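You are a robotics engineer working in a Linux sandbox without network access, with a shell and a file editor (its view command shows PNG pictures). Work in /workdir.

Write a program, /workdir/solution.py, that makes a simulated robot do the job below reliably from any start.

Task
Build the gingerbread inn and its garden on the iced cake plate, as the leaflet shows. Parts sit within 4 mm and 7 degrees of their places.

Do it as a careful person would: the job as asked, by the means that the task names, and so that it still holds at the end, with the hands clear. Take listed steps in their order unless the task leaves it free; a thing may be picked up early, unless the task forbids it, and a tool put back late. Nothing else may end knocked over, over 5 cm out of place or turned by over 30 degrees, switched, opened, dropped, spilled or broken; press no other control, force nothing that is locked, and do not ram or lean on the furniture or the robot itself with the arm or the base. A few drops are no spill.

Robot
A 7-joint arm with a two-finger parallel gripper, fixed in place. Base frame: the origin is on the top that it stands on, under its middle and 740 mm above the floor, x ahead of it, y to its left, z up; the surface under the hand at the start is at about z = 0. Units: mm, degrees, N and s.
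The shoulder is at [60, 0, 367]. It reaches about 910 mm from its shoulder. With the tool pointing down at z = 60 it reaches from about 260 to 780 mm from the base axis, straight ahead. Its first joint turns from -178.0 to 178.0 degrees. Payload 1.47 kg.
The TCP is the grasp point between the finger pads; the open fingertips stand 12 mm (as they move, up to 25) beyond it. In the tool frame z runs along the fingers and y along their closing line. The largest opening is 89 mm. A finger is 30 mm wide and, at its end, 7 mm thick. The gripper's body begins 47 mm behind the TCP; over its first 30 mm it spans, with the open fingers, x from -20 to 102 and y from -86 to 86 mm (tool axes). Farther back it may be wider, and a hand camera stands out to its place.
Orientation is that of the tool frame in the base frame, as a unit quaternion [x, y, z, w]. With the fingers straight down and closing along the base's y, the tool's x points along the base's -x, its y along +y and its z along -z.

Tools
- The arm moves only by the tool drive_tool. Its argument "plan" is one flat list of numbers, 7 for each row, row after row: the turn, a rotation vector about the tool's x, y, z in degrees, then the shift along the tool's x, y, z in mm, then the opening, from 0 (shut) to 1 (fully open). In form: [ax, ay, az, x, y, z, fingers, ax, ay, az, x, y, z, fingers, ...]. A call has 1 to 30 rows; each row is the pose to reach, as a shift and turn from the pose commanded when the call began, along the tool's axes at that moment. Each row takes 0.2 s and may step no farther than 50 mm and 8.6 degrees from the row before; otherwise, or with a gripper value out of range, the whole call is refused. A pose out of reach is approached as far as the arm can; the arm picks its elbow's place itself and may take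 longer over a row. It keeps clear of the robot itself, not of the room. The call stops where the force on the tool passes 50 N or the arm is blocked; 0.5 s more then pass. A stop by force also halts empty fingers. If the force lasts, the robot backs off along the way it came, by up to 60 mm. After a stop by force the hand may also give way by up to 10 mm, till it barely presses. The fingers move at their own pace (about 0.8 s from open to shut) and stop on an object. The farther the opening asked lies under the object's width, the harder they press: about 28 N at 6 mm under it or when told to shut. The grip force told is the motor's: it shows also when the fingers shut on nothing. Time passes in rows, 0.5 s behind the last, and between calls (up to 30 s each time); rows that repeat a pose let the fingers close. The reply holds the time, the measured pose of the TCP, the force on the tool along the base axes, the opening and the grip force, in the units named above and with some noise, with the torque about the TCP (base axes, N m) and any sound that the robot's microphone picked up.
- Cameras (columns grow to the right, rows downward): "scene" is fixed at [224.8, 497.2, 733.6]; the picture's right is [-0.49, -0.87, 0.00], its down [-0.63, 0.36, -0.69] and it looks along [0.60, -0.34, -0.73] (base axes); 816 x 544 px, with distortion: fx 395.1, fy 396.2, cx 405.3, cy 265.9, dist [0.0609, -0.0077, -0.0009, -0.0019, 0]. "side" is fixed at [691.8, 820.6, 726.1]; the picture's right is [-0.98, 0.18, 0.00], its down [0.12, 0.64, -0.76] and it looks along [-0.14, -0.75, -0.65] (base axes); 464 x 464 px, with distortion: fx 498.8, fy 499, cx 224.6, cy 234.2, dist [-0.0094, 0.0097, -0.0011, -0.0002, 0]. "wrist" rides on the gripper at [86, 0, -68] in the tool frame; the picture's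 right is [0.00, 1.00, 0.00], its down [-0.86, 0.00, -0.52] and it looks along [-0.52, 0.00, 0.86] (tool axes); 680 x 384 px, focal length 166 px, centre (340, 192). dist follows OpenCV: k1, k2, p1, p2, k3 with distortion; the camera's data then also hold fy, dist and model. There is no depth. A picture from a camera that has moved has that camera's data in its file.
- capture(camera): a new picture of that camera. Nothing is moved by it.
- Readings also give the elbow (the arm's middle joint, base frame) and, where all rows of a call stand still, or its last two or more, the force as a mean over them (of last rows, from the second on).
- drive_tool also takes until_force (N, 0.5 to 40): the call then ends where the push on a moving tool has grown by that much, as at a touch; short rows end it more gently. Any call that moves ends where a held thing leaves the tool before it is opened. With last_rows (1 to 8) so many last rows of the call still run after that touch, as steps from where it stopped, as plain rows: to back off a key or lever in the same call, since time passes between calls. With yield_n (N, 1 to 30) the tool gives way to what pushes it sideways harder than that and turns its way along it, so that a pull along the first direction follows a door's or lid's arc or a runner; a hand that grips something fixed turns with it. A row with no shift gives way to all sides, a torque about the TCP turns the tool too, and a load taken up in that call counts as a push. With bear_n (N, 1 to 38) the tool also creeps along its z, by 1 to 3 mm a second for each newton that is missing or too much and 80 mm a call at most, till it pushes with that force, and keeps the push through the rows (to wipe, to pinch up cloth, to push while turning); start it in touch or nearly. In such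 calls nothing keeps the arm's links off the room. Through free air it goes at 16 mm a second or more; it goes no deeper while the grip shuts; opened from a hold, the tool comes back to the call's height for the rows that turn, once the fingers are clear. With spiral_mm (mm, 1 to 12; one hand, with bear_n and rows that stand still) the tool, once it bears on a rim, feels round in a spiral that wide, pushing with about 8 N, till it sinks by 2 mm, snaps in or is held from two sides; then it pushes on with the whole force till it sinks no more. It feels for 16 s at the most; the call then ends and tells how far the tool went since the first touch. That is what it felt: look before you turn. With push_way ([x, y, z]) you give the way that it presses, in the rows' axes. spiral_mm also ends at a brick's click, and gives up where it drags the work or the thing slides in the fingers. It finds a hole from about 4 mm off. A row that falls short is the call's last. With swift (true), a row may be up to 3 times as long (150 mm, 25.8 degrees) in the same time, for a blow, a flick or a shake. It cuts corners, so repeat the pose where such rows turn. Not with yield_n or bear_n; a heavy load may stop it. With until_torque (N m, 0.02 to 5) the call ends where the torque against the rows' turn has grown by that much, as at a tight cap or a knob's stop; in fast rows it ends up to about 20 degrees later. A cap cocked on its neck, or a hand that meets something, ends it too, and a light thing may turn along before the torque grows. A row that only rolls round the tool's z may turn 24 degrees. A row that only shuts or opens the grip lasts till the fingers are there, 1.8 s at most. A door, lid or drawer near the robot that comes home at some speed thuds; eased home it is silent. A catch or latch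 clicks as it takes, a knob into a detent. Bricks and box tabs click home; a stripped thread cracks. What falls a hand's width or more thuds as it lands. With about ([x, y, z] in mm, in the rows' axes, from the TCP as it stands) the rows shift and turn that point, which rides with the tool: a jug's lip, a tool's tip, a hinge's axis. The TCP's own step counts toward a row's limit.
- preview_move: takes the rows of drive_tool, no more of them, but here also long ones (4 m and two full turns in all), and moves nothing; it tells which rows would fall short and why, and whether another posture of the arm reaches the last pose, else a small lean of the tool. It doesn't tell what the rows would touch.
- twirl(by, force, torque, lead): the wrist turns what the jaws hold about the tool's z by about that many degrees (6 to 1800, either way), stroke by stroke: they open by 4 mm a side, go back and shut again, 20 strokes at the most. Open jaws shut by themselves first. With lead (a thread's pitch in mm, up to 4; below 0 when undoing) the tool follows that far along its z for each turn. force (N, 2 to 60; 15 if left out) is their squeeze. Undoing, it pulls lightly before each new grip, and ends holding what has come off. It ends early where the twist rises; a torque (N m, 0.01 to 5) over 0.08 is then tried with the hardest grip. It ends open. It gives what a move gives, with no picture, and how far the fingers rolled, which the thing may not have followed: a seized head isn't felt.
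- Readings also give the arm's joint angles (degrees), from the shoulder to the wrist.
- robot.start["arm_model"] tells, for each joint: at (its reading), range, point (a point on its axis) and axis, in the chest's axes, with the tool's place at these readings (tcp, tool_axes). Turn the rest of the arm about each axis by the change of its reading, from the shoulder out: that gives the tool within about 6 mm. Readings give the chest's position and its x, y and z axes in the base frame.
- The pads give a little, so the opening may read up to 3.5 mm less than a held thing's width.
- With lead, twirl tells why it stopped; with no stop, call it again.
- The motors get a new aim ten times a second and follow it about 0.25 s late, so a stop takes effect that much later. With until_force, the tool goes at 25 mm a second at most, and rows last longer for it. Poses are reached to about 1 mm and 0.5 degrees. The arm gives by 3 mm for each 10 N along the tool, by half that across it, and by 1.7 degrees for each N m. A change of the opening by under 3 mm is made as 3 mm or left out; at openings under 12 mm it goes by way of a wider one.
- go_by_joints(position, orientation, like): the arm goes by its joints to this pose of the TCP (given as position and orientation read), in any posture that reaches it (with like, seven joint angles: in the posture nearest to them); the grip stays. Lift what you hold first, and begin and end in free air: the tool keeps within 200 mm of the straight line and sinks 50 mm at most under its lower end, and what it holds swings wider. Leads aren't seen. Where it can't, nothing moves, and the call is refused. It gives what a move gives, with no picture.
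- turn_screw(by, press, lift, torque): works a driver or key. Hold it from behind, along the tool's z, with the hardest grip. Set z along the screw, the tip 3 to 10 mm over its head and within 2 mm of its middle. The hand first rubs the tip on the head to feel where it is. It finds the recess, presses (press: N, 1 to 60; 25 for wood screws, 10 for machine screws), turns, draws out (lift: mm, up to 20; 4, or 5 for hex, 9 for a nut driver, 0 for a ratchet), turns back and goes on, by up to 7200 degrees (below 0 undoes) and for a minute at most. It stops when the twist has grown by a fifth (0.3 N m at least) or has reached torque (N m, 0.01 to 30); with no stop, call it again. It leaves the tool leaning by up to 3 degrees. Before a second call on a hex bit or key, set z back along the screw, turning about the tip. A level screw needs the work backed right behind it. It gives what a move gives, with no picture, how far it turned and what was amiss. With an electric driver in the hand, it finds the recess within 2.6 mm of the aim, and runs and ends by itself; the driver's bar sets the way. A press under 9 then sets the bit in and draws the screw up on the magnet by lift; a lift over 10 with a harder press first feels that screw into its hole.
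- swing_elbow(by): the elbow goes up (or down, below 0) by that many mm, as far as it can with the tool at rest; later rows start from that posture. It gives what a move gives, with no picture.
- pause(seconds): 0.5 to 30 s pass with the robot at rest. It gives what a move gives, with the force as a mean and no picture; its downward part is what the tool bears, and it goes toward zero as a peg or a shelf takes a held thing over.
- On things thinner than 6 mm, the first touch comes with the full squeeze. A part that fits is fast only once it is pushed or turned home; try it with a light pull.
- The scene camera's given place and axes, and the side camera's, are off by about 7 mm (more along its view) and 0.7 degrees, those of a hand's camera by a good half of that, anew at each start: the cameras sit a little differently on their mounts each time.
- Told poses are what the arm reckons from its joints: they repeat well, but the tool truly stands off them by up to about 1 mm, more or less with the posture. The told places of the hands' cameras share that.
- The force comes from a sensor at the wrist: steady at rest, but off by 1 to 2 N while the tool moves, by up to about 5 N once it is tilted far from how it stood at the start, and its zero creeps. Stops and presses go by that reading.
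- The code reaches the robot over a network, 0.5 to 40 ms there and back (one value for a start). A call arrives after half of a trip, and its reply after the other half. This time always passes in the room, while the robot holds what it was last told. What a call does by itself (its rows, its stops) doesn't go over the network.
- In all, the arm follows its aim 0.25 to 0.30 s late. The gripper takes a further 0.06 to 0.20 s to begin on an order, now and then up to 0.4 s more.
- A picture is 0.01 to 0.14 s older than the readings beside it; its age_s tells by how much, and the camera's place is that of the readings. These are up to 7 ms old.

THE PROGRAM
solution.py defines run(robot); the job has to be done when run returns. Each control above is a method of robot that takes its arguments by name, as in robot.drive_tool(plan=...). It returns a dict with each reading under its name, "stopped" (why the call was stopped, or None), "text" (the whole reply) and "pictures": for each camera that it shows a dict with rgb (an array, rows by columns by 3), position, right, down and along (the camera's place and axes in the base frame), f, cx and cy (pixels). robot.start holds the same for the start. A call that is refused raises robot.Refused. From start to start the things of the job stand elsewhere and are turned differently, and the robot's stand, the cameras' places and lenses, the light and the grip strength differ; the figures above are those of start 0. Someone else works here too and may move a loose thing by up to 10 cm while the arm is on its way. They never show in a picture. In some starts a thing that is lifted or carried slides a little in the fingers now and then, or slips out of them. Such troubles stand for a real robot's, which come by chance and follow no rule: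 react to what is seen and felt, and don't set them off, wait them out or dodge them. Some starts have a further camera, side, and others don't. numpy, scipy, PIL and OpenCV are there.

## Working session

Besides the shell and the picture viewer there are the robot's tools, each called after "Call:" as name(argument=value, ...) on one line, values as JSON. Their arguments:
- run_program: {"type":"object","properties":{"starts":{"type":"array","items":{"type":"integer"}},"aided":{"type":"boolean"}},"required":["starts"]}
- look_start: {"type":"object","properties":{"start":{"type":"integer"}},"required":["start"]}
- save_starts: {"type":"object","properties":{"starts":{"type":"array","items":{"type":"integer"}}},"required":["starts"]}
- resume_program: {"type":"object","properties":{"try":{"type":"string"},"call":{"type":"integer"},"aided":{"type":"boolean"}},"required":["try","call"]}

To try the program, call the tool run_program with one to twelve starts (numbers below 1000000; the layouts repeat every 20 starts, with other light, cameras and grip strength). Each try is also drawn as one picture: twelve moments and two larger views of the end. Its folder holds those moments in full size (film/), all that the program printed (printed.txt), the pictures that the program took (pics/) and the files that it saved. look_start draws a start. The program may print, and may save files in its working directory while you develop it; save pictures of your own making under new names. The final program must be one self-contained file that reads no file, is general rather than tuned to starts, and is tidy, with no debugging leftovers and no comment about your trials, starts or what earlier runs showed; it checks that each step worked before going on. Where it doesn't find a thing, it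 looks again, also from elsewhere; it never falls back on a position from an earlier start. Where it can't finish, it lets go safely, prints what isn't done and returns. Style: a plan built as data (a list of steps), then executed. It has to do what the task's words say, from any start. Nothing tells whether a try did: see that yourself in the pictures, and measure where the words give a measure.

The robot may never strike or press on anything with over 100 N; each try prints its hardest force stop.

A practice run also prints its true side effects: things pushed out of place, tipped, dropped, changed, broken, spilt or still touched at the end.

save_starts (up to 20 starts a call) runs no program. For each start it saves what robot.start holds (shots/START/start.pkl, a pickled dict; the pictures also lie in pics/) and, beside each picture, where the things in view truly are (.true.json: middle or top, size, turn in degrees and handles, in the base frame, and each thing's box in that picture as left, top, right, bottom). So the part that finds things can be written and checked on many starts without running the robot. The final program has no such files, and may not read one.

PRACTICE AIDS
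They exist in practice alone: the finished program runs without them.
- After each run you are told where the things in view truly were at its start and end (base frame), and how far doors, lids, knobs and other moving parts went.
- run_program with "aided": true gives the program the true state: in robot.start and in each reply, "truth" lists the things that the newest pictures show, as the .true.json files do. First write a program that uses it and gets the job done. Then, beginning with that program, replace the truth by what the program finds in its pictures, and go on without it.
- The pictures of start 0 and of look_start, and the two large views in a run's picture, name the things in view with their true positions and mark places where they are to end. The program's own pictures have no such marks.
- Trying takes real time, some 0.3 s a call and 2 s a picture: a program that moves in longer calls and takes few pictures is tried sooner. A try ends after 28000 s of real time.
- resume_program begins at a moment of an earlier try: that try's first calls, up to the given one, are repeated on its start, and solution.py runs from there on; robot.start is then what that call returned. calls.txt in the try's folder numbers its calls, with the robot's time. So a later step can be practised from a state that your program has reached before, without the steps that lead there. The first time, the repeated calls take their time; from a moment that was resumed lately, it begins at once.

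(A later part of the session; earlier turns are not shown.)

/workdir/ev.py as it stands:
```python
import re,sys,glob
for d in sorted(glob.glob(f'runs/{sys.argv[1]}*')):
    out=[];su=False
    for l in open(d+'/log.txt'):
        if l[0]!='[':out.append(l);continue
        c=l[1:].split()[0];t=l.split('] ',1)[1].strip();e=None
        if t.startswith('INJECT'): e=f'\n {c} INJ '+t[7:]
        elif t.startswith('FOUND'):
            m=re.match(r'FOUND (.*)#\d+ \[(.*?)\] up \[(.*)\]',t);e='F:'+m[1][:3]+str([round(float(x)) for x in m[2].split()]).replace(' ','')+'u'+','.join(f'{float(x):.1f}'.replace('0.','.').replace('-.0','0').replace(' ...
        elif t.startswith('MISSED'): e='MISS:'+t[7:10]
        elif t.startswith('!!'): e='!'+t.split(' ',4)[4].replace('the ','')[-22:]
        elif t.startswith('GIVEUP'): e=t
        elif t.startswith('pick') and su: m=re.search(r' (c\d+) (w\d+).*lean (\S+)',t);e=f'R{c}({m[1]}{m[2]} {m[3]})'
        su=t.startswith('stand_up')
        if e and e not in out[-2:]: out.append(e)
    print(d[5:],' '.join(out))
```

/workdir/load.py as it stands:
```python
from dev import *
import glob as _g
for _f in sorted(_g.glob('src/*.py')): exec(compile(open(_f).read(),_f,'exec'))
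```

```bash
cd /workdir && cat src/d_seek.py src/e_arm.py
```

```text
# ---------------------------------------------------------------- finding a part that has gone astray


def likeness(tint, stuff):
    """1 where a tint is the stuff's, falling to 0. Light changes how rich a colour is more than its hue."""
    colour = PALETTE[STUFFS.index(stuff)]
    rich = norm(colour[:2])
    a, b = colour[:2] / rich
    axes = np.array([(a, b, 0), (-b, a, 0), (0, 0, 1)]).T / (0.07 + 0.17 * rich, 0.06 + 0.05 * rich, 0.15)
    return np.exp(-0.5 * (((tint - colour) @ axes) ** 2).sum(-1))


def expected_and_seen(view, bodies):
    """For each pixel the body and the stuff expected there, 1 / depth, and its tint without the colour cast."""
    shown = bodies + view.hand
    label, near = view.draw(shown)
    stuffs = np.array([STUFFS.index(b.stuff) for b in shown] + [STUFFS.index("other")])[label]
    tint = tints(cv2.GaussianBlur(view.rgb, (0, 0), 0.6))
    neutral = np.isin(stuffs, [STUFFS.index("board"), STUFFS.index("icing")])
    if neutral.sum() > 500:
        tint -= np.median(tint[neutral] - PALETTE[stuffs[neutral]], 0)
    return label, stuffs, near, tint


def presence(views, bodies):
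    """For each part that the views should show well: how much of it has its colour (1 is all)."""
    sums = collections.defaultdict(lambda: np.zeros(2))
    for view in views:
        label, _, _, tint = expected_and_seen(view, bodies)
        for number, body in enumerate(bodies):
            if isinstance(body, Part) and norm(body.pose[:3, 3] - view.pose[:3, 3]) < 280:
                stuffs = ("mint", "stripe") if body.stuff == "mint" else (body.stuff,)
                alike = np.max([likeness(tint[label == number], stuff) for stuff in stuffs], 0) > 0.05
                sums[body] += alike.sum(), len(alike)
    return {part: alike / count for part, (alike, count) in sums.items() if count > 100}


@functools.cache
def skin(shape, count):
    """Points spread evenly over a solid, each with its normal as long as the area that it stands for."""
    rng, points, normals = np.random.default_rng(0), [], []
    areas = np.array([np.cross(p, np.roll(p, -1, 0)).sum(0) / 2 for p in (shape.points[f] for f in shape.faces)])
    for face, area in zip(shape.faces, areas):
        corners = shape.points[face]
        u = (corners[1] - corners[0]) / norm(corners[1] - corners[0])
        axes = np.array([u, np.cross(area, u) / norm(area)])
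        flat = np.float32((corners - corners[0]) @ axes.T)
        wanted = max(1, round(count * norm(area) / norm(areas, axis=1).sum()))
        spots = flat.min(0) + np.ptp(flat, axis=0) * ((rng.random(2) + np.outer(range(20 * wanted), (0.7549, 0.5698))) % 1)
        spots = spots[[cv2.pointPolygonTest(flat, tuple(spot), False) >= 0 for spot in spots]][:wanted]
        points.append(corners[0] + spots @ axes)
        normals += [area / wanted] * len(spots)
    return np.float32(np.vstack(points)), np.float32(normals)


class Traces:
    """How much each pixel of a view speaks for a part, rather than for what would show there without it."""

    def __init__(self, view, part, bodies):
        self.view, self.shape = view, part.shape
        _, stuffs, self.near, tint = expected_and_seen(view, [b for b in bodies if b is not part])

        def looks_like(stuff):
            if stuff == "other":
                return 0.4
            return np.maximum(likeness(tint, stuff), 0.25 * likeness(tint, TRIMS.get(stuff, stuff)))

        behind = np.max([looks_like(STUFFS[n]) * cv2.dilate(np.uint8(stuffs == n), np.ones((3, 3)))
                         for n in np.unique(stuffs)], 0)
        odds = (looks_like(part.stuff) + 0.03) / (behind + 0.03)
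        self.image = cv2.GaussianBlur(np.float32(np.log(odds) / 3), (0, 0), 0.8)

    def at(self, seen):
        """The image's values at points in the camera's frame; 0 where they are hidden."""
        uv = self.view.pixels(seen)
        shows = self.view.inside(uv) & (lookup(self.near, uv) * (seen[..., 2] - 2) < 1) & (seen[..., 2] > 30)
        return shows * lookup(self.image, uv)

    def total(self, poses, count):
        """For a stack of poses, the sum of the image over what would show of the part."""
        points, normals = skin(self.shape, count)
        T = np.float32(inv(self.view.pose) @ poses)
        turns, shifts = T[:, :3, :3], T[:, :3, 3]
        seen = (turns.reshape(-1, 3) @ points.T).reshape(len(T), 3, -1).transpose(0, 2, 1) + shifts[:, None]
        facing = -np.einsum("ni,nij->nj", shifts, turns) @ normals.T - (points * normals).sum(1)
        return (np.maximum(facing, 0) / np.maximum(norm(seen, axis=-1), 30) ** 3 * self.at(seen)).sum(1)


def jiggled(poses, middle, turns, shifts):
    """Poses turned about the part's middle and shifted, along the base's axes."""
    moved = poses.copy()
    moved[:, :3, :3] = Rotation.from_rotvec(turns, degrees=True).as_matrix() @ poses[:, :3, :3]
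    moved[:, :3, 3] += (poses - moved)[:, :3, :3] @ middle + shifts
    return moved


def right_way_up(part):
    """The part's pose; where it looks the same turned over, the most upright of those poses."""
    turns = {"ridge": range(0, 360, 2), "stick": (0, 180), "roof": (0, 180)}.get(part.kind, (0,))
    return min((part.pose @ shift(*part.middle) @ turn("x", a) @ shift(*-part.middle) for a in turns), key=tilt)


def locate(views, part, bodies, board, rng):
    """The pose, standing or lying anyhow, at which the part best accounts for the views; None if they don't show it."""
    traces = [Traces(view, part, bodies) for view in views]
    grid = np.mgrid[-280:281:5, -280:281:5, 4:170:5].reshape(3, -1).T + views[0].carrier.pose[:3, 3] * (1, 1, 0)
    odds = np.maximum(sum(t.at(apply(inv(t.view.pose), grid)) for t in traces) - 1.1, 0) ** 2
    if not odds.any():
        return None
    size = np.ptp(part.shape.points, axis=0).max()

    def scores(poses, count):
        corners = part.shape.points @ poses[:, :3, :3].transpose(0, 2, 1) + poses[:, None, :3, 3]
        sunk = np.maximum((ground_under(corners, board) - corners[..., 2]).max(1) - 0.5, 0)
        score = sum(t.total(poses, count) for t in traces)
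        return score - 0.03 * sunk * abs(score)

    def climb(poses, freedom):
        for rounds, kept, tries, step, count in ((8, 120, 14, 0.14, 150), (14, 30, 24, 0.07, 300),
                                                 (20, 8, 40, 0.04, 600), (12, 2, 60, 0.015, 1500)):
            poses = poses[np.argsort(-scores(poses, count))[:kept]]
            for _ in range(rounds):
                moves = rng.normal(size=(kept * tries, 6)) * rng.random((kept * tries, 1)) * freedom * step
                moves[::tries] = 0
                poses = jiggled(np.repeat(poses, tries, 0), part.middle, moves[:, :3] * 170, moves[:, 3:] * (size / 2 + 15))
                poses = poses[np.arange(kept) * tries + scores(poses, count).reshape(kept, tries).argmax(1)]
        return max(zip(scores(poses, count), poses), key=lambda pair: pair[0])

    spots = grid[rng.choice(len(grid), 6000, p=odds / odds.sum())]
    upright = np.tile(np.eye(4), (len(spots), 1, 1))
    anyhow = jiggled(upright, part.middle, Rotation.random(len(spots), rng).as_rotvec(degrees=True), spots - part.middle)
    upright = jiggled(upright, part.middle, rng.random((len(spots), 1)) * 180 * UP, spots * (1, 1, 0) + part.home[2, 3] * UP)
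    free, standing = climb(np.vstack([anyhow, upright[:2000]]), 1), climb(upright[:1000], (0, 0, 1, 1, 1, 0))
    return standing[1] if standing[0] > 0.95 * free[0] else free[1]


# ---------------------------------------------------------------- the arm


class Linkage:
    """Foresees the arm's postures: for each small step of the tool, the joints turn as little as they can."""

    def __init__(self, start):
        model, chest = start["arm_model"], shift(*start["chest position"])
        self.at, self.limits = np.array(model["at"]), np.transpose(model["range"])
        self.points, self.axes = apply(chest, model["point"]), np.array(model["axis"])
        self.tool = chest @ shift(*model["tcp"])
        self.tool[:3, :3] = np.transpose(model["tool_axes"])

    def chain(self, joints):
        """The tool's pose at these angles, the joints' axes and a point on each."""
        T, axes, points = np.eye(4), [], []
        for axis, point, angle in zip(self.axes, self.points, joints - self.at):
            axes.append(T[:3, :3] @ axis)
            points.append(apply(T, point))
            T = T @ from_six(np.r_[axis * angle, point]) @ shift(*-point)
        return T @ self.tool, axes, points

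    def toward(self, joints, goal):
        """The joints after one step toward the goal."""
        T, axes, points = self.chain(joints)
        J = np.c_[axes, np.cross(axes, T[:3, 3] - points) / 300].T
        miss = np.r_[cv2.Rodrigues(goal[:3, :3] @ T[:3, :3].T)[0].ravel(), (goal - T)[:3, 3] / 300]
        step = np.degrees(J.T @ np.linalg.solve(J @ J.T + 1e-4 * np.eye(6), miss))
        return joints + step / max(1, abs(step).max() / 20)

    def twist(self, joints, poses):
        """A cost for going through the poses: for joints near their limits or racing, and for ending with the
        elbow aside or the wrist turned over."""
        path = [joints]
        for T in poses:
            path.append(self.toward(self.toward(path[-1], T), T))
        play = np.minimum(path - self.limits[0], self.limits[1] - path).min()
        race = abs(np.diff(path, axis=0)).max()
        return (max(0, 10 - play) ** 2 / 10 + max(0, race - 13) ** 2 / 20
                + (path[-1][2] / 20) ** 2 + max(0, abs(path[-1][4]) - 70) ** 2 / 100)


class Arm:
    """Moves and readings. Rows are reckoned from aim: where the tool stands, on average, for the pose last
    commanded. That takes out the arm's sag without chasing its scatter."""

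    def __init__(self, robot):
        self.robot, self.hand, self.mount = robot, Frame(np.eye(4)), Frame(MOUNT)
        self.linkage, self.opening = Linkage(robot.start), OPEN
        self.read(robot.start)
        self.aim = self.tool

    def read(self, reply):
        self.hand.local = shift(*reply["position"])
        self.hand.local[:3, :3] = Rotation.from_quat(reply["orientation"]).as_matrix()
        self.width, self.squeeze = reply["grip_width"], reply["gripper_force"]
        self.joints = np.array(reply["joint angles"], float)
        self.stopped = reply["stopped"] or ("out of reach" if "out of reach" in reply["text"] else None)

    @property
    def tool(self):
        return self.hand.local

    def over(self, goal):
        return self.tool[2, 3] - goal[2, 3]

    def drive(self, poses, **guard):
        """One row for each pose. True if the arm got through them."""
        for first in range(0, len(poses), 30):
            part = poses[first:first + 30]
            rows = [np.r_[to_six(inv(self.aim) @ T), self.opening / OPEN] for T in part]
            self.read(self.robot.drive_tool(plan=np.ravel(rows).tolist(), **guard))
            trust = 1.0 if self.stopped else 0.4 if apart(self.aim, part[-1])[0] < 100 else 0.7
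            self.aim = blend(part[-1], self.tool, trust)
            if self.stopped:
                return False
        return True

    def follow(self, legs, pace=36.0, rest=2, **guard):
        """Goes through each leg's poses at up to pace mm a row, gently at the legs' ends."""
        rows, last = [], self.aim
        for leg in legs:
            poses = [last] + list(leg)
            lengths = np.r_[0, np.cumsum([max(mm / pace, degrees / 7.0, 1e-6) for mm, degrees in map(apart, poses, poses[1:])])]
            steps = np.ones(max(1, int(np.ceil(lengths[-1] + (pace > 10)))))
            steps[[0, -1]] = 0.5 if pace > 10 else 1
            for at in np.cumsum(steps) / steps.sum() * lengths[-1]:
                n = min(np.searchsorted(lengths, at) - 1, len(poses) - 2)
                rows.append(blend(poses[n], poses[n + 1], (at - lengths[n]) / (lengths[n + 1] - lengths[n])))
            last = poses[-1]
        return self.drive(rows + [last] * rest, **guard)

    def move(self, goal, **how):
        return self.follow([[goal]], **how)

    def rise(self, height):
        return self.move(within(raised(self.aim, max(0, height - self.aim[2, 3])), 20))

    def take_posture(self, joints):
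        T = self.linkage.chain(joints)[0]
        self.read(self.robot.go_by_joints(position=T[:3, 3].tolist(), like=joints.tolist(),
                                          orientation=Rotation.from_matrix(T[:3, :3]).as_quat().tolist()))
        self.aim = self.tool
        return not self.stopped

    def feel(self, goal, force, pace=2.0):
        """Creeps to the goal and stops at a touch. True if it got there."""
        return self.move(goal, pace=pace, rest=1, until_force=force)

    def settle(self):
        """Bears lightly down and gives way sideways, so that a chamfer can guide what the hand holds."""
        for rows, give in ((8, {}), (10, {"yield_n": 1})):
            self.drive([self.aim] * rows, bear_n=3, push_way=(-self.aim[2, :3]).tolist(), **give)
            self.aim = self.tool

    def fingers(self, opening):
        self.opening = opening
        return self.drive([self.aim] * 3)

    def pinch(self, width, doubt):
        """A light hold on a brittle thing. The jaws press hard once they are told a millimetre under its width,
        so they are told less than that, and close anew till they come to rest with a small squeeze. Where the
        width is in doubt by some mm, they work their way down through that range."""
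        for guess in np.linspace(width + doubt, width - doubt, 14 + int(40 * doubt)):
            self.opening = guess - 0.75
            self.drive([self.aim])
            if self.squeeze > 2.3:
                break
            self.opening = width + 6
            self.drive([self.aim])

    def look(self, camera="wrist"):
        picture = self.robot.capture(camera=camera)["pictures"][camera]
        if camera != "wrist":
            return View(picture)
        view = View(picture, self.mount, self.width)
        self.hand.local = view.carrier.local
        return view
```

```bash
cd /workdir && cat src/f_job.py
```

```text
# ---------------------------------------------------------------- the job

# How far a frame may be off in a fit: turns about x, y, z in degrees, then shifts along them in mm.
ROUGH = (1e-3, 1e-3, 3.0, 25.0, 25.0, 1e-3)
FLAT = (0.02, 0.02, 3.0, 25.0, 25.0, 0.3)
LEVEL = (0.12, 0.12, 0.6, 2.0, 2.0, 0.7)
ARM_ERROR = (0.06, 0.06, 0.06, 0.5, 0.5, 0.5)
MOUNT_ERROR = (0.5, 0.5, 0.5, 4.0, 4.0, 6.0)
STANDING = (0.1, 0.01, 2.0, 3.0, 2.0, 0.01)
LEANING = (0.5, 0.5, 0.5, 0.7, 0.7, 0.7)
ANYHOW = (6.0, 6.0, 6.0, 4.0, 4.0, 4.0)
PLACED = (2.0, 2.0, 2.0, 2.0, 2.0, 2.0)

# The views of the plate at the start: height, roll and lean of the hand.
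RING = ((150, -120, 0), (150, -60, 20), (130, 0, 0), (150, 60, 20), (150, 120, 0))

# How high over its place a part first meets its seat, and how much lower it may hang if it has slid.
ENTRY = {"wall": 9, "gable": 62, "roof": 14, "ridge": 6, "split fir": 9, "pointed fir": 77, "gumdrop": 6,
         "sign": 9, "fence": 9, "stick": 14}
SLIDE = 22.0

# How far short of its goal the hand may stop with the part in its seat, and how many spots it tries.
SEATING = {"gable": (12, 4), "pointed fir": (12, 4), "gumdrop": (1.0, 14), "ridge": (4, 0), "stick": (6, 8)}

# Where a part that stops on its seat's rim is tried next: a sunflower of offsets in mm.
HUNT = [shift(*(0.45 + 0.3 * np.sqrt(n)) * turn("z", 137.5 * n)[:3, 0]) for n in range(1, 17)]

# Which kind of part rests on which, so that the lower one can't be taken out again.
CARRIES = {"wall": "gable", "gable": "roof", "roof": "ridge", "split fir": "pointed fir"}

# The job is given up when the same thing has gone wrong this often at one step.
REPEATS = 8


@dataclasses.dataclass(eq=False)
class Step:
    """One part to be put at its place on the plate, under the leaflet's step of this number."""

    number: int
    kind: str
    stuff: str
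    place: np.ndarray

    def takes(self, part):
        return (self.kind, self.stuff) == (part.kind, part.stuff)


class Trouble(Exception):
    """A move or a check that went wrong."""


def expect(worked, otherwise):
    if not worked:
        raise Trouble(otherwise)


def stands(part):
    return tilt(part.pose) < 2 and abs(part.pose[2, 3] - part.home[2, 3]) < 1


class Builder:
    """Keeps a model of the board, the plate and the parts, corrects it from pictures, and does the plan's steps."""

    def __init__(self, robot, plan):
        self.arm, self.mishaps, self.plan = Arm(robot), (Trouble, robot.Refused), plan
        self.board, self.plate = Frame(np.eye(4)), Frame(np.eye(4))
        self.fixtures = board_solids(self.board) + plate_solids(self.plate)
        self.parts = kit_parts(self.board)
        self.done = {}
        self.located, self.reviewed = False, True
        self.busy, self.held, self.jaws, self.way_out = None, None, None, None
        self.astray, self.missed, self.tried = set(), set(), []
        self.rng = np.random.default_rng(0)

    def steps_left(self):
        return [step for step in self.plan if step not in self.done.values()]

    def loose_parts(self):
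        return [p for p in self.parts if p.parent is self.board and p not in self.astray]

    def bodies(self):
        return self.fixtures + [p for p in self.parts if p not in self.astray]

    def obstacles(self, but=None):
        """Points to keep off. A part that has gone astray counts where it was last known till it is looked for."""
        solids = [b for b in self.fixtures + self.parts if b is not but and b not in self.missed]
        return np.vstack([clouds(solids), surroundings(self.board.pose)])

    # -- moving

    def padded_hand(self, margin):
        """Boxes round the hand, all that its fingers sweep as they open or close, and what it holds."""
        boxes = hand_boxes(max(self.arm.opening, self.arm.width), 0)
        boxes[:, 2], boxes[:, 3] = np.minimum(boxes[:, 2], 0), np.maximum(boxes[:, 3], 0)
        if self.held:
            corners = apply(self.held.local, self.held.shape.points)
            corners = np.vstack([corners, corners - SLIDE * self.arm.tool[2, :3]])
            boxes = np.vstack([boxes, bounds(corners)])
        boxes[:, 6] += margin
        return boxes

    def hop(self, start, goal, boxes, points):
        """The legs of the lowest free way from one pose to another: up, across and down."""
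        for height in min(start[2, 3], goal[2, 3]) + np.arange(0, 400, 20):
            way = [within(T, 6) for T in straight(*(raised(T, max(0, height - T[2, 3])) for T in (start, goal)))]
            if all(room_left(T, boxes, nearby(points, T), 1.0) >= 0 for T in way):
                return [straight(start, way[0]), way, straight(way[-1], goal)]
        raise Trouble("there is no free way")

    def waypoint(self, near):
        """Some pose in the air over the work. An empty hand may lean there; a full one stays over the board."""
        bearing, reach, height = self.rng.uniform((-30, 400, -40), (30, 600, 20))
        roll, side, lean = self.rng.uniform((-110, -90, -40), (110, 90, 75))
        ahead = turn("z", heading(near - SHOULDER) + bearing)
        spot, board = SHOULDER + apply(ahead, (reach, 0, height)), self.board.pose
        if self.held:
            spot, lean = apply(board, np.clip(apply(inv(board), spot), (-330, -170, 0), (330, 70, 260))), 0
        axis = ahead @ turn("z", side) @ turn("y", -max(lean, 0)) @ DOWN
        return posed(spot, axis[:3, 2], roll)

    def route(self, goal, boxes, points):
        """The cost and the legs of a way to the goal. The way decides how the joints end up, so it makes a detour
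        where the direct one would twist the arm."""
        arm, routes, halfway = self.arm, [], (self.arm.tool + goal)[:3, 3] / 2
        for count in [0] + [1] * 12 + [2] * 30:
            stops = [arm.tool] + [cleared(self.waypoint(halfway), boxes, points, 30) for _ in range(count)] + [goal]
            legs = [leg for A, B in zip(stops, stops[1:]) for leg in self.hop(A, B, boxes, points)]
            routes.append((arm.linkage.twist(arm.joints, sum(legs, [])) + 1.5 * count, legs))
            if min(cost for cost, _ in routes) < 3 + len(routes) ** 2 / 12:
                break
        return min(routes, key=lambda route: route[0])

    def untwist(self, boxes, points):
        """Goes up, and then by the joints to the arm's usual posture, on a short way that leaves ample room."""
        arm, ways = self.arm, []
        arm.rise(330)
        usual = np.array([heading(arm.tool[:3, 3] - SHOULDER), 0, 0, 90, 0, 90, 0])
        for via in arm.joints + (usual - arm.joints) * self.rng.random((100, 7)):
            path = np.vstack([np.linspace(arm.joints, via, 13)[1:], np.linspace(via, usual, 13)[1:]])
            tools = np.array([arm.linkage.chain(joints)[0] for joints in path])
            if all(room_left(T, boxes, nearby(points, T, 400), 51.0) >= min(10 * n, 50) for n, T in enumerate(tools)):
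                ways.append((norm(np.diff(tools[:, :3, 3], axis=0), axis=1).sum(), path[3::4]))
        expect(ways and all(map(arm.take_posture, min(ways, key=lambda way: way[0])[1])), "the arm stays twisted")

    def travel(self, goal):
        """Takes the hand and what it holds to the goal, over whatever stands between."""
        self.come_out()
        boxes, points = self.padded_hand(15), thinned(self.obstacles(self.held), 7.0)
        cost, legs = self.route(goal, boxes, points)
        if cost > (60 if self.held else 25):
            self.untwist(boxes, points)
            cost, legs = self.route(goal, boxes, points)
        self.check(self.arm.follow(legs), "a move was cut short")

    def come_out(self):
        """Takes the hand gently back out from between the parts."""
        goal, self.way_out = self.way_out, None
        if goal is not None:
            self.check(self.arm.move(within(goal, 1), pace=9), "the hand didn't come up freely")

    def holds(self):
        return abs(self.arm.width - self.jaws.width + 1) < 2.8 and self.arm.squeeze > 0.6

    def check(self, worked, otherwise):
        """Makes sure after a move that the hand still has what it held, and that the move worked."""
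        if self.held:
            expect(self.holds(), f"the {self.held.name} has left the fingers")
        expect(worked, otherwise)

    # -- looking

    def find_work(self):
        """Finds board and plate: from the first pictures, or else from a sweep high over the table."""
        arm = self.arm
        views = [View(p, arm.mount if name == "wrist" else None) for name, p in arm.robot.start["pictures"].items()]
        for bearing in (None, 0, 50, 0, -50):
            if bearing is not None:
                self.come_out()
                arm.rise(430)
                arm.follow([straight(arm.aim, posed(apply(turn("z", bearing), (500, 0, 430)), -UP, 0))])
                views = [arm.look(), arm.look("scene")]
            score, pose = find_board(views)
            self.located = score > 0.3 and self.survey(pose)
            if self.located:
                return
        raise Trouble("the board with the plate wasn't found")

    def survey(self, pose):
        """Finds board and plate near a pose, and how the hand camera truly sits, from a ring of views."""
        arm = self.arm
        self.board.local = self.plate.local = pose

        def view_from(height, roll, lean):
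            T = self.plate.pose @ shift(0, -30, height) @ turn("x", lean)
            return self.view_from(posed(T[:3, 3], -T[:3, 2], roll))

        views = [view_from(260, 0, 0)]
        adjust(views, self.bodies(), {self.board: ROUGH, self.plate: ROUGH}, (16, 10, 5))
        views += [view_from(*where) for where in RING]
        loose = {self.plate: FLAT, arm.mount: MOUNT_ERROR, **{view.carrier: ARM_ERROR for view in views}}
        found, expected = adjust(views, self.bodies(), loose, (16, 8, 4, 2, 2))[self.plate]
        adjust(views, self.bodies(), {self.board: ROUGH}, (12, 6, 3, 2))
        return found > max(300, 0.7 * expected)

    def view_from(self, goal):
        """A picture from the goal, or from as little above it as leaves room."""
        self.come_out()
        if not self.held:
            self.arm.opening = OPEN
        self.travel(cleared(goal, self.padded_hand(17), thinned(self.obstacles(self.held), 7.0), 15))
        return self.arm.look()

    def look_round(self, spot, height):
        rolls = np.array([100, 0, -100]) * (1 if roll_of(self.arm.tool) > 0 else -1) + self.rng.uniform(-15, 15)
        return [self.view_from(posed(np.r_[spot[:2], height], -UP, roll)) for roll in rolls]

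    def look_closely(self, part):
        return self.look_round(part.centre, apply(part.pose, part.shape.points)[:, 2].max() + 45)

    def recognise(self, part, views):
        """Puts the part where the views show it. False if they don't."""
        bodies, was = self.bodies() + [part], part.local
        for _ in range(2):
            pose = locate(views, part, bodies, self.board.pose, self.rng)
            if pose is None:
                break
            part.put(pose, self.board)
            found, expected = adjust(views, bodies, {part: STANDING if stands(part) else ANYHOW}, (6, 4, 3, 2, 2))[part]
            if found > max(20, 0.62 * expected):
                part.put(right_way_up(part), self.board)
                return True
        part.local = was
        return False

    def search(self, part):
        """Looks for a part where it was last known, then all over and round the board, and has a close look at it.
        A part that turns out to sit at its place counts as put there."""
        last = part.centre
        spots = apply(self.board.pose, [(x, y, 0) for x in (-300, 0, 300) for y in (-170, 50)])
        for spot in [last] + sorted(spots, key=lambda s: norm(s - last)):
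            if self.recognise(part, self.look_round(spot, 185)):
                self.missed.discard(part)
                views = self.look_closely(part)
                if self.recognise(part, views):
                    break
        else:
            self.missed.add(part)
            return
        self.astray.remove(part)
        for step in self.steps_left():
            off = apply(self.plate.pose @ step.place, part.middle) - part.centre
            if step.takes(part) and norm(off) < 4 and self.sits(part, step.place, views):
                self.done[part] = step

    def doubt(self, part):
        """Notes that a part may not be where the model has it."""
        part.put(part.pose, self.board)
        self.astray.add(part)
        self.done.pop(part, None)

    def fit_plate(self):
        found, expected = adjust([self.arm.look()], self.bodies(), {self.plate: LEVEL}, (5, 2, 2))[self.plate]
        self.located = found > 0.5 * expected
        expect(self.located, "the plate isn't where it was")

    def sits(self, part, place, views, least=0):
        """Whether the views show the part at its place, by at least so many edge points; the model then has it there."""
        was = part.local, part.parent
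        part.local, part.parent = place, self.plate
        share = presence(views, self.bodies()).get(part, 1.0)
        found, expected = adjust(views, self.bodies(), {self.plate: LEVEL, part: PLACED}, (5, 3, 2))[part]
        mm, degrees = apart(part.local @ shift(*part.middle), place @ shift(*part.middle))
        part.local = place
        if share > 0.3 and found >= max(0.35 * expected - 3, least) and mm < 5 and degrees < 6:
            return True
        part.local, part.parent = was
        return False

    def confirm(self, part, views):
        """Whether a part sits where it was put, by the views or else by a closer look."""
        return self.sits(part, part.local, views, 8) or self.sits(part, part.local, self.look_round(part.pose[:3, 3], 0))

    def review(self):
        """Looks over the parts on the plate that carry no others. One that has left its place is due again."""
        views = self.look_round(apply(self.plate.pose, (0, -70, 0)), 200) if self.done else []
        for part in reversed(list(self.done)):
            carries = any(p.kind == CARRIES.get(part.kind) and norm(p.centre - part.centre) < 150 for p in self.done)
            if not carries and not self.confirm(part, views):
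                self.doubt(part)
                raise Trouble(f"the {part.name} has left its place")
        self.reviewed = True

    # -- handling a part

    def choose(self, step, later):
        """The part for this step and its grip; of two like parts, the one that leaves the other a good grip."""
        def best(part, place, second):
            return choose_grip(part.kind, part.pose, self.plate.pose @ place, self.obstacles(part), second)

        free = [p for p in self.loose_parts() if step.takes(p) and stands(p)]
        options = []
        for part in free:
            grip = best(part, step.place, any(map(step.takes, self.done)))
            others = zip([p for p in free if p is not part], [s for s in later if s.takes(part)])
            rest = [best(p, s.place, True) for p, s in others]
            if grip:
                options.append((grip.cost + sum(g.cost if g else 100 for g in rest), part, grip))
        return min(options, key=lambda option: option[0], default=[None] * 3)[1:]

    def pick(self, part, grip):
        """Has a look from just over the part, goes down over it by feel, grips it and lifts it clear."""
        arm, spin, (width, wide, _) = self.arm, inv(part.pose) @ grip.source, grip.jaws
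        goal = grip.source @ grip.tool
        way = (drawn_out(goal, 1) - goal)[:3, 3]
        tips = apply(goal, [(x, 0, fingertip(wide)) for x in (-15, 15)])
        depth = min(60, (apply(part.pose, part.shape.points) @ way).max() - (tips @ way).min())
        self.come_out()
        arm.opening = max(50.0, wide) if stands(part) else wide
        self.travel(within(drawn_out(goal, depth + 25), 3))

        views, self.busy, self.jaws = [arm.look()], part, grip.jaws
        found, expected = adjust(views, self.bodies(), {part: STANDING if stands(part) else LEANING}, (6, 3, 2))[part]
        shares = presence(views, self.bodies())
        gone = [p for p in self.loose_parts() if shares.get(p, 1) < 0.25]
        for p in gone:
            self.doubt(p)
        expect(not gone and found >= 0.45 * expected and apart(part.pose @ spin, grip.source)[0] < 5,
               "a part isn't where it was")

        goal = part.pose @ spin @ grip.tool
        arm.opening, self.way_out = wide, drawn_out(goal, max(depth + 6, 35))
        expect(arm.move(drawn_out(goal, depth + 6)) and (arm.feel(goal, 5, pace=4) or arm.over(goal) < 1.5),
               "the fingers met something")
        if part.stuff == "fir":
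            arm.pinch(width, 0 if width == WIDTHS[part.kind] else 1.5)
        else:
            arm.fingers(width - (3.0 if part.kind == "gumdrop" else 4.5))
        if not self.holds():
            arm.fingers(wide)
            raise Trouble(f"the fingers didn't close on the {part.name}")
        if stands(part) and (part.kind == "gumdrop" or apart(part.local, part.home)[0] < 3):
            part.home = part.local
        centred = from_six(to_six(inv(arm.tool) @ goal) * (0, 1, 0, 1, 0, 1))
        part.local, part.parent, self.held = centred @ inv(grip.tool), arm.hand, part
        self.come_out()

    def seat(self, goal, slack, offsets):
        """Lowers the held part by feel. Where it stops on a rim, it tries the offsets round the spot where it has
        come lowest. True once it is within slack of the goal."""
        arm, soft = self.arm, self.held.kind == "gumdrop"
        force, pace = (2.0, 1.0) if soft else (4.0, 2.0)
        least, deepest = np.inf, goal
        for n, offset in enumerate([np.eye(4)] + offsets):
            aim = offset @ deepest
            if n:
                arm.drive([raised(arm.aim, 2.5)] + [raised(aim, arm.over(goal) + 2.5)] * 3)
            arm.feel(aim, force, pace)
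            if arm.over(goal) > 2.5 and n == 0 and not soft and self.holds():
                arm.settle()
            expect(self.holds(), f"the {self.held.name} has left the fingers")
            if arm.over(goal) < slack:
                return True
            if arm.over(goal) < least - 0.5:
                least, deepest = arm.over(goal), aim
        return False

    def let_go(self, local, parent, way_out):
        part, self.held = self.held, None
        part.local, part.parent, self.way_out = local, parent, way_out
        self.arm.fingers(self.jaws.ajar)
        self.come_out()

    def put(self, step, grip):
        """Carries the held part to its place, checks the plate there twice, seats the part and lets go."""
        arm, part, entry = self.arm, self.held, ENTRY[step.kind]
        place, second = inv(self.plate.pose) @ grip.place, any(map(step.takes, self.done))

        def goal():
            return let_go_at(part.kind, self.plate.pose @ place, inv(part.local), second) @ inv(part.local)

        def check(worked):
            self.check(worked, f"the {part.name} didn't go home")

        self.travel(within(raised(goal(), entry + SLIDE + 4), 3))
        self.fit_plate()
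        self.way_out = raised(goal(), entry + SLIDE + 4)
        check(arm.feel(raised(goal(), entry + 4), 4, pace=5))
        self.fit_plate()
        if part.kind == "roof":
            check(arm.move(backed(raised(goal(), entry + 3), 3), until_force=4))
            check(arm.feel(raised(backed(goal(), 3), 3), 4))
            arm.feel(backed(goal(), 3), 4)
            arm.feel(goal(), 4, pace=1)
            check(apart(arm.tool, goal())[0] < 4)
        else:
            check(arm.move(raised(goal(), entry + 3), rest=1))
            if entry > 40:
                arm.feel(raised(goal(), entry / 2 + 5), 4, pace=4)
            slack, tries = SEATING.get(part.kind, (4, 4))
            check(self.seat(goal(), slack, HUNT[:tries]))
        self.let_go(place, self.plate, backed(arm.aim, 45) if part.kind == "roof" else raised(arm.aim, 55))

    def rests(self, part):
        others = clouds([p for p in self.parts if p is not part and p not in self.missed])
        return free_rests(part, others, clouds([b for b in self.fixtures if b.name != "board"]), self.board.pose, self.rng)

    def set_down(self, grip=None):
        """Sets the held part down on the board, where it can be gripped afresh, and sees how it has come to rest.
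        A part that has slid in the fingers stops early, so it is let go where it comes lowest."""
        arm, part, board = self.arm, self.held, self.board.pose
        grip = grip or best_rest([Grip(0, None, None, inv(part.local), self.jaws)], sum(self.rests(part), []),
                                 nearby(self.obstacles(part), board, 700))
        expect(grip, f"there is nowhere to set the {part.name} down")
        goal = grip.place @ inv(part.local)
        above = within(raised(goal, 20 + SLIDE), 1)
        self.travel(above)
        self.busy, self.way_out = part, above
        self.seat(goal, 3, [T @ T @ T for T in HUNT[:12]] + [np.eye(4)])
        self.let_go(inv(board) @ grip.place, self.board, backed(arm.aim, 50))
        self.doubt(part)
        self.search(part)

    def stand_up(self, part, away_from=None):
        """Takes a part as best it can and sets it down better, or away from another part. False if it can't."""
        upright, anyhow = self.rests(part)
        if away_from:
            upright, anyhow = [(cost, T) for cost, T in upright if norm(T[:3, 3] - away_from.centre) > 150], []
        grip = choose_rescue(part.kind, part.pose, upright, anyhow, self.obstacles(part), self.board.pose, self.rng, self.tried)
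        if grip:
            self.tried.append(grip.source @ grip.tool)
            self.pick(part, grip)
            self.set_down(grip)
        return bool(grip)

    def make_room(self, part):
        """Takes the nearest loose neighbour away from a part that the fingers can't get at."""
        gaps = {p: norm(p.centre - part.centre) for p in self.loose_parts() if p is not part}
        return any(self.stand_up(p, part) for p in sorted(gaps, key=gaps.get) if gaps[p] < 130)

    # -- the steps

    def regroup(self):
        """Makes sure of the work. After a mishap it empties the hand, finds what has gone astray, looks over what
        is built and stands up what has fallen, the topmost first."""
        if self.held and not self.holds():
            self.doubt(self.held)
            self.held, self.way_out = None, raised(self.arm.aim, 50)
        if not self.located:
            self.find_work()
        if self.held:
            self.set_down()
        for part in self.parts:
            if part in self.astray - self.missed:
                self.search(part)
        if not self.reviewed:
            self.review()
        for _ in range(4):
            fallen = [p for p in self.loose_parts() if not stands(p)]
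            if not any(map(self.stand_up, sorted(fallen, key=lambda p: -p.centre[2]))):
                break

    def do(self, step, later):
        """Does one step and checks that it has worked."""
        part, grip = self.choose(step, later)
        if not grip:
            for part in filter(step.takes, self.parts):
                if part in self.missed:
                    self.search(part)
                elif part not in self.done and (self.stand_up(part) or self.make_room(part)):
                    break
            raise Trouble(f"no {step.kind} stood where the fingers could take it")
        self.pick(part, grip)
        self.put(step, grip)
        expect(self.confirm(part, [self.arm.look()]), f"the {part.name} doesn't sit at its place")
        self.done[part], self.busy = step, None
        self.reviewed = bool(later)

    def execute(self):
        """Does the first step that is left, again and again, till all are done and a last look has found them so."""
        hindrances = collections.Counter()
        while (self.steps_left() or not self.reviewed) and max(hindrances.values(), default=0) < REPEATS:
            try:
                self.regroup()
                steps = self.steps_left()
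                if steps:
                    self.do(steps[0], steps[1:])
            except self.mishaps as mishap:
                print(f"With {len(self.done)} of {len(self.plan)} parts in place: {mishap}.")
                hindrances[len(self.done), str(mishap)] += 1
                if self.busy and not self.held:
                    self.doubt(self.busy)
                self.busy, self.reviewed = None, False

    def withdraw(self):
        """Sets down whatever is still held and leaves the hand high over the plate."""
        try:
            if self.held and self.holds():
                self.set_down()
            if self.located:
                self.travel(within(posed(apply(self.plate.pose, (0, -60, 300)), -UP, 0), 15))
        except self.mishaps as mishap:
            print(f"The hand isn't clear of the work: {mishap}.")


def run(robot):
    plan = [Step(number, kind, stuff, place) for number, kind, stuff, places in LEAFLET for place in places]
    builder = Builder(robot, plan)
    builder.execute()
    builder.withdraw()
    if builder.steps_left():
        print("Not done:", ", ".join(f"{step.kind} (step {step.number})" for step in builder.steps_left()))
```

```bash
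cd /workdir && export OMP_NUM_THREADS=1; ls runs | tail -15; python3 ev.py 025 2>&1 | tail -60; python3 st.py 025 2>&1 | tail -40
```

```text
024_start54
024_start55
024_start56
025_start57
025_start58
025_start59
025_start60
025_start61
025_start62
025_start63
025_start64
025_start65
025_start66
025_start67
025_start68
025_start57 
025_start58 !art isn't where it was F:ora[-22,-139,24]u0,0,1
025_start59 !roof didn't go home F:roo[-279,-61,62]u0,0,1 !sign didn't go home F:sig[335,-25,44]u0,0,1
025_start60 
025_start61 
025_start62 
025_start63 
025_start64 
025_start65 
025_start66 
025_start67 !art isn't where it was F:red[37,-163,24]u0,0,1
025_start68 !gable didn't go home F:gab[-277,95,76]u0,0,1
start57 
start58 
start59 roof 9.1 9.1 9.0 8.6 8.1 8.6 8.3 7.9 8.1 8.6 8.0 8.1 8.5 7.9 ; sign 4.6 4.6 4.6 4.6 4.5 ; sign 4.7 4.7 4.7 4.5 4.4 4.4 4.5 4.3 4.5 4.4 4.6 4.6 4.9 4.6
start60 
start61 
start62 
start63 red gumdrop 2.3 0.3
start64 
start65 sign 4.2 4.1 3.8
start66 
start67 orange gumdrop 2.3 -0.2
start68 gable 60.9 61.1 31.9 32.3 31.8 ; gable 31.9 31.9 32.2 32.3 32.1 32.0 32.2 32.1 32.1 32.0 32.3 32.4 32.8 32.8
```

```bash
cd /workdir && export OMP_NUM_THREADS=1; cat fin.py; python3 fin.py 025_start57 025_start58 025_start59 025_start63 025_start65 025_start67; ls runs/025_start65; cat runs/025_start65/printed.txt | tail -30
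```

```text
import sys,glob,cv2,numpy as np,pickle,json,os
from load import *
ims=[]
for d in sorted(sum((glob.glob(f'runs/{a}*') for a in sys.argv[1:]),[])):
    fs=sorted(glob.glob(d+'/pics/*wrist.png'),key=lambda f:int(os.path.basename(f).split('_')[0]))[-3:]
    row=[cv2.imread(f) for f in fs]
    im=np.hstack([r[20:300,160:520] for r in row]);cv2.putText(im,d[9:],(5,20),0,.7,(0,255,255),2);ims.append(im)
cv2.imwrite('v/a.png',np.vstack(ims))
adj.pkl
calls.txt
end.pkl
film
film.png
log.txt
pics
printed.txt
solution.py
```

View /workdir/v/a.png

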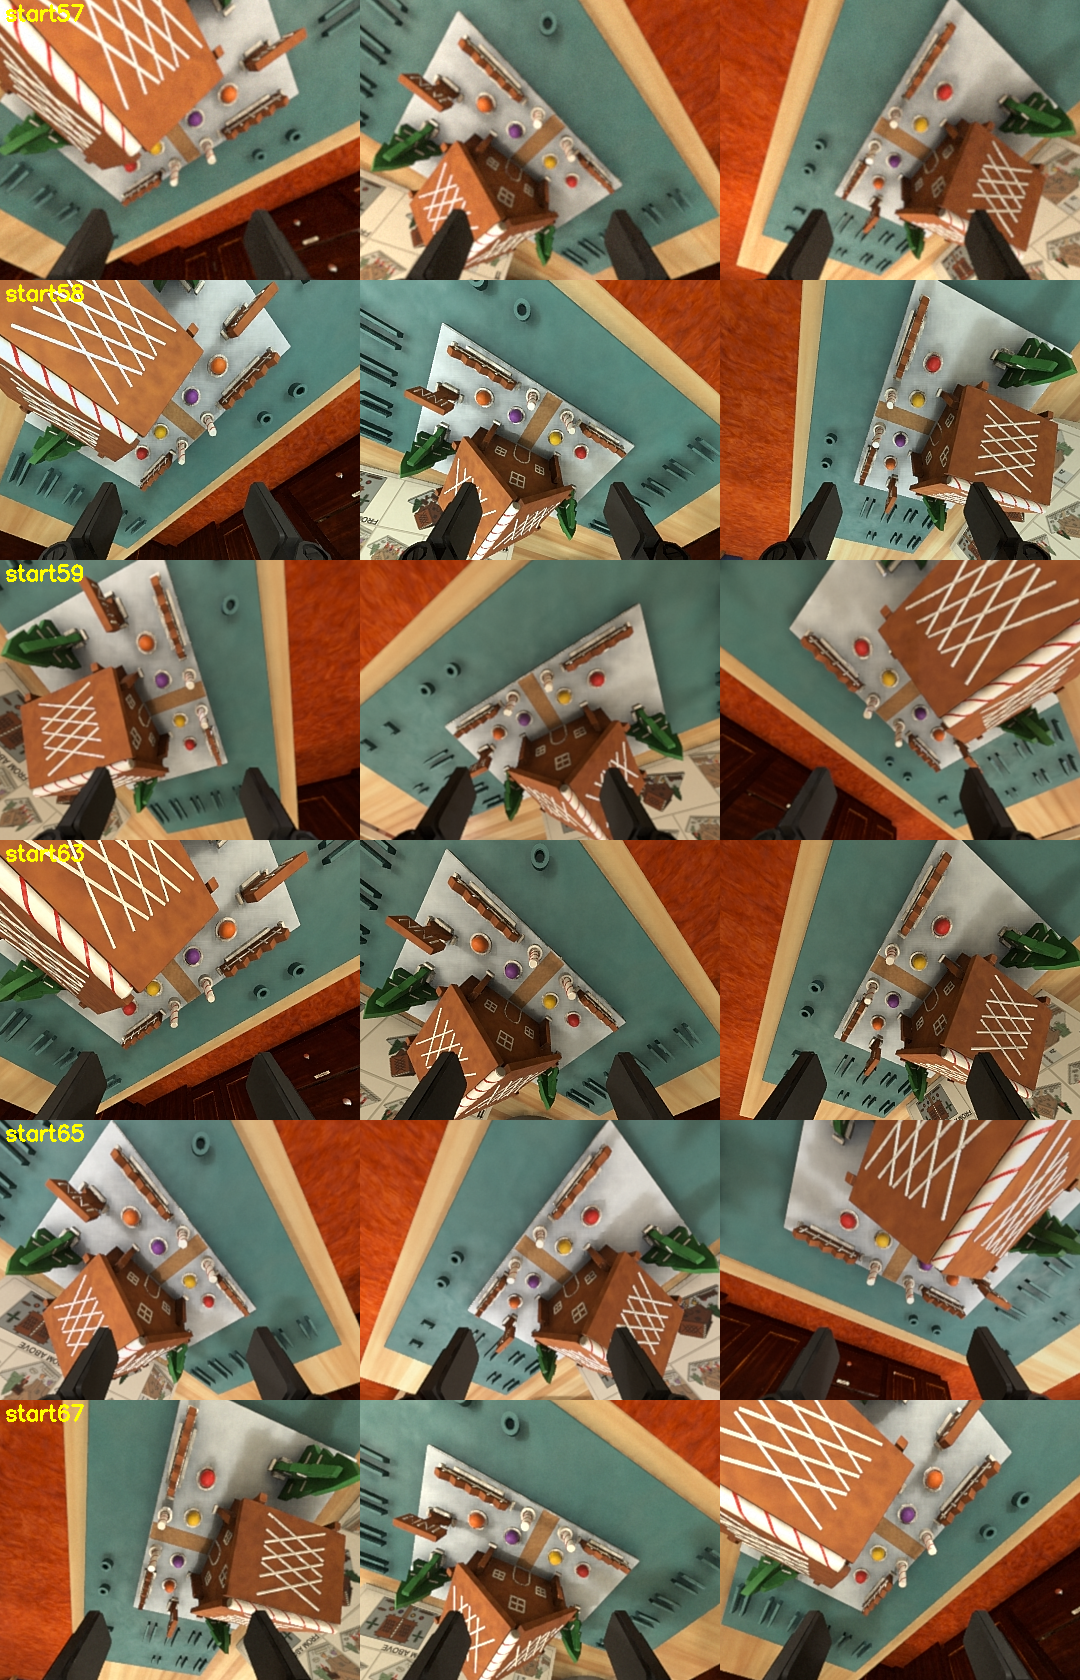

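```bash
cd /workdir && export OMP_NUM_THREADS=1; cat lf.py; ls v | head -50; ls shots; cat load.py; ls runs/025_start60/pics | head -20
```

```text
from rp import *
ims=[]
for name in sys.argv[1:]:
    R=Run(name);R.load(2);P=R.b.board.pose
    best=None
    x,u=np.meshgrid(np.arange(-340,390,.8),np.arange(325,-5,-.8))
    pts=apply(P,np.dstack([x,130+u*.5,u*.866]))
    acc=np.zeros(x.shape+(3,));W=np.zeros(x.shape)
    for c in list(R.pics)[:400]:
        if 'wrist' not in R.pics[c]: continue
        v=R.view(c);q=apply(inv(v.pose),pts);uv=v.pixels(q).astype(np.float32)
        d=np.minimum(norm(np.gradient(uv,axis=0),axis=-1),norm(np.gradient(uv,axis=1),axis=-1))*v.inside(uv,2)*(q[...,2]>10)*(lookup(v.draw(v.hand)[0],uv)<0)
        s=np.sqrt(d).mean()
        if best is None or s>best[0]: best=(s,cv2.remap(v.rgb,uv,None,cv2.INTER_CUBIC))
        if c>14: break
    ims.append(np.clip(best[1],0,255).astype(np.uint8))
save(grid(ims,2))
a.png
b.png
l15.png
l17.png
0
1
10
11
12
13
14
15
16
17
18
19
2
3
4
5
6
7
8
from dev import *
import glob as _g
for _f in sorted(_g.glob('src/*.py')): exec(compile(open(_f).read(),_f,'exec'))
000_scene.json
000_scene.png
000_side.json
000_side.png
000_wrist.json
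000_wrist.png
004_wrist.json
004_wrist.png
008_wrist.json
008_wrist.png
011_wrist.json
011_wrist.png
013_wrist.json
013_wrist.png
016_wrist.json
016_wrist.png
018_wrist.json
018_wrist.png
022_wrist.json
022_wrist.png
```

```bash
cd /workdir && export OMP_NUM_THREADS=1; python3 lf.py 025_start57 025_start60 025_start62 025_start64 025_start66 025_start68 2>&1 | tail
```

```text
(no output)
```

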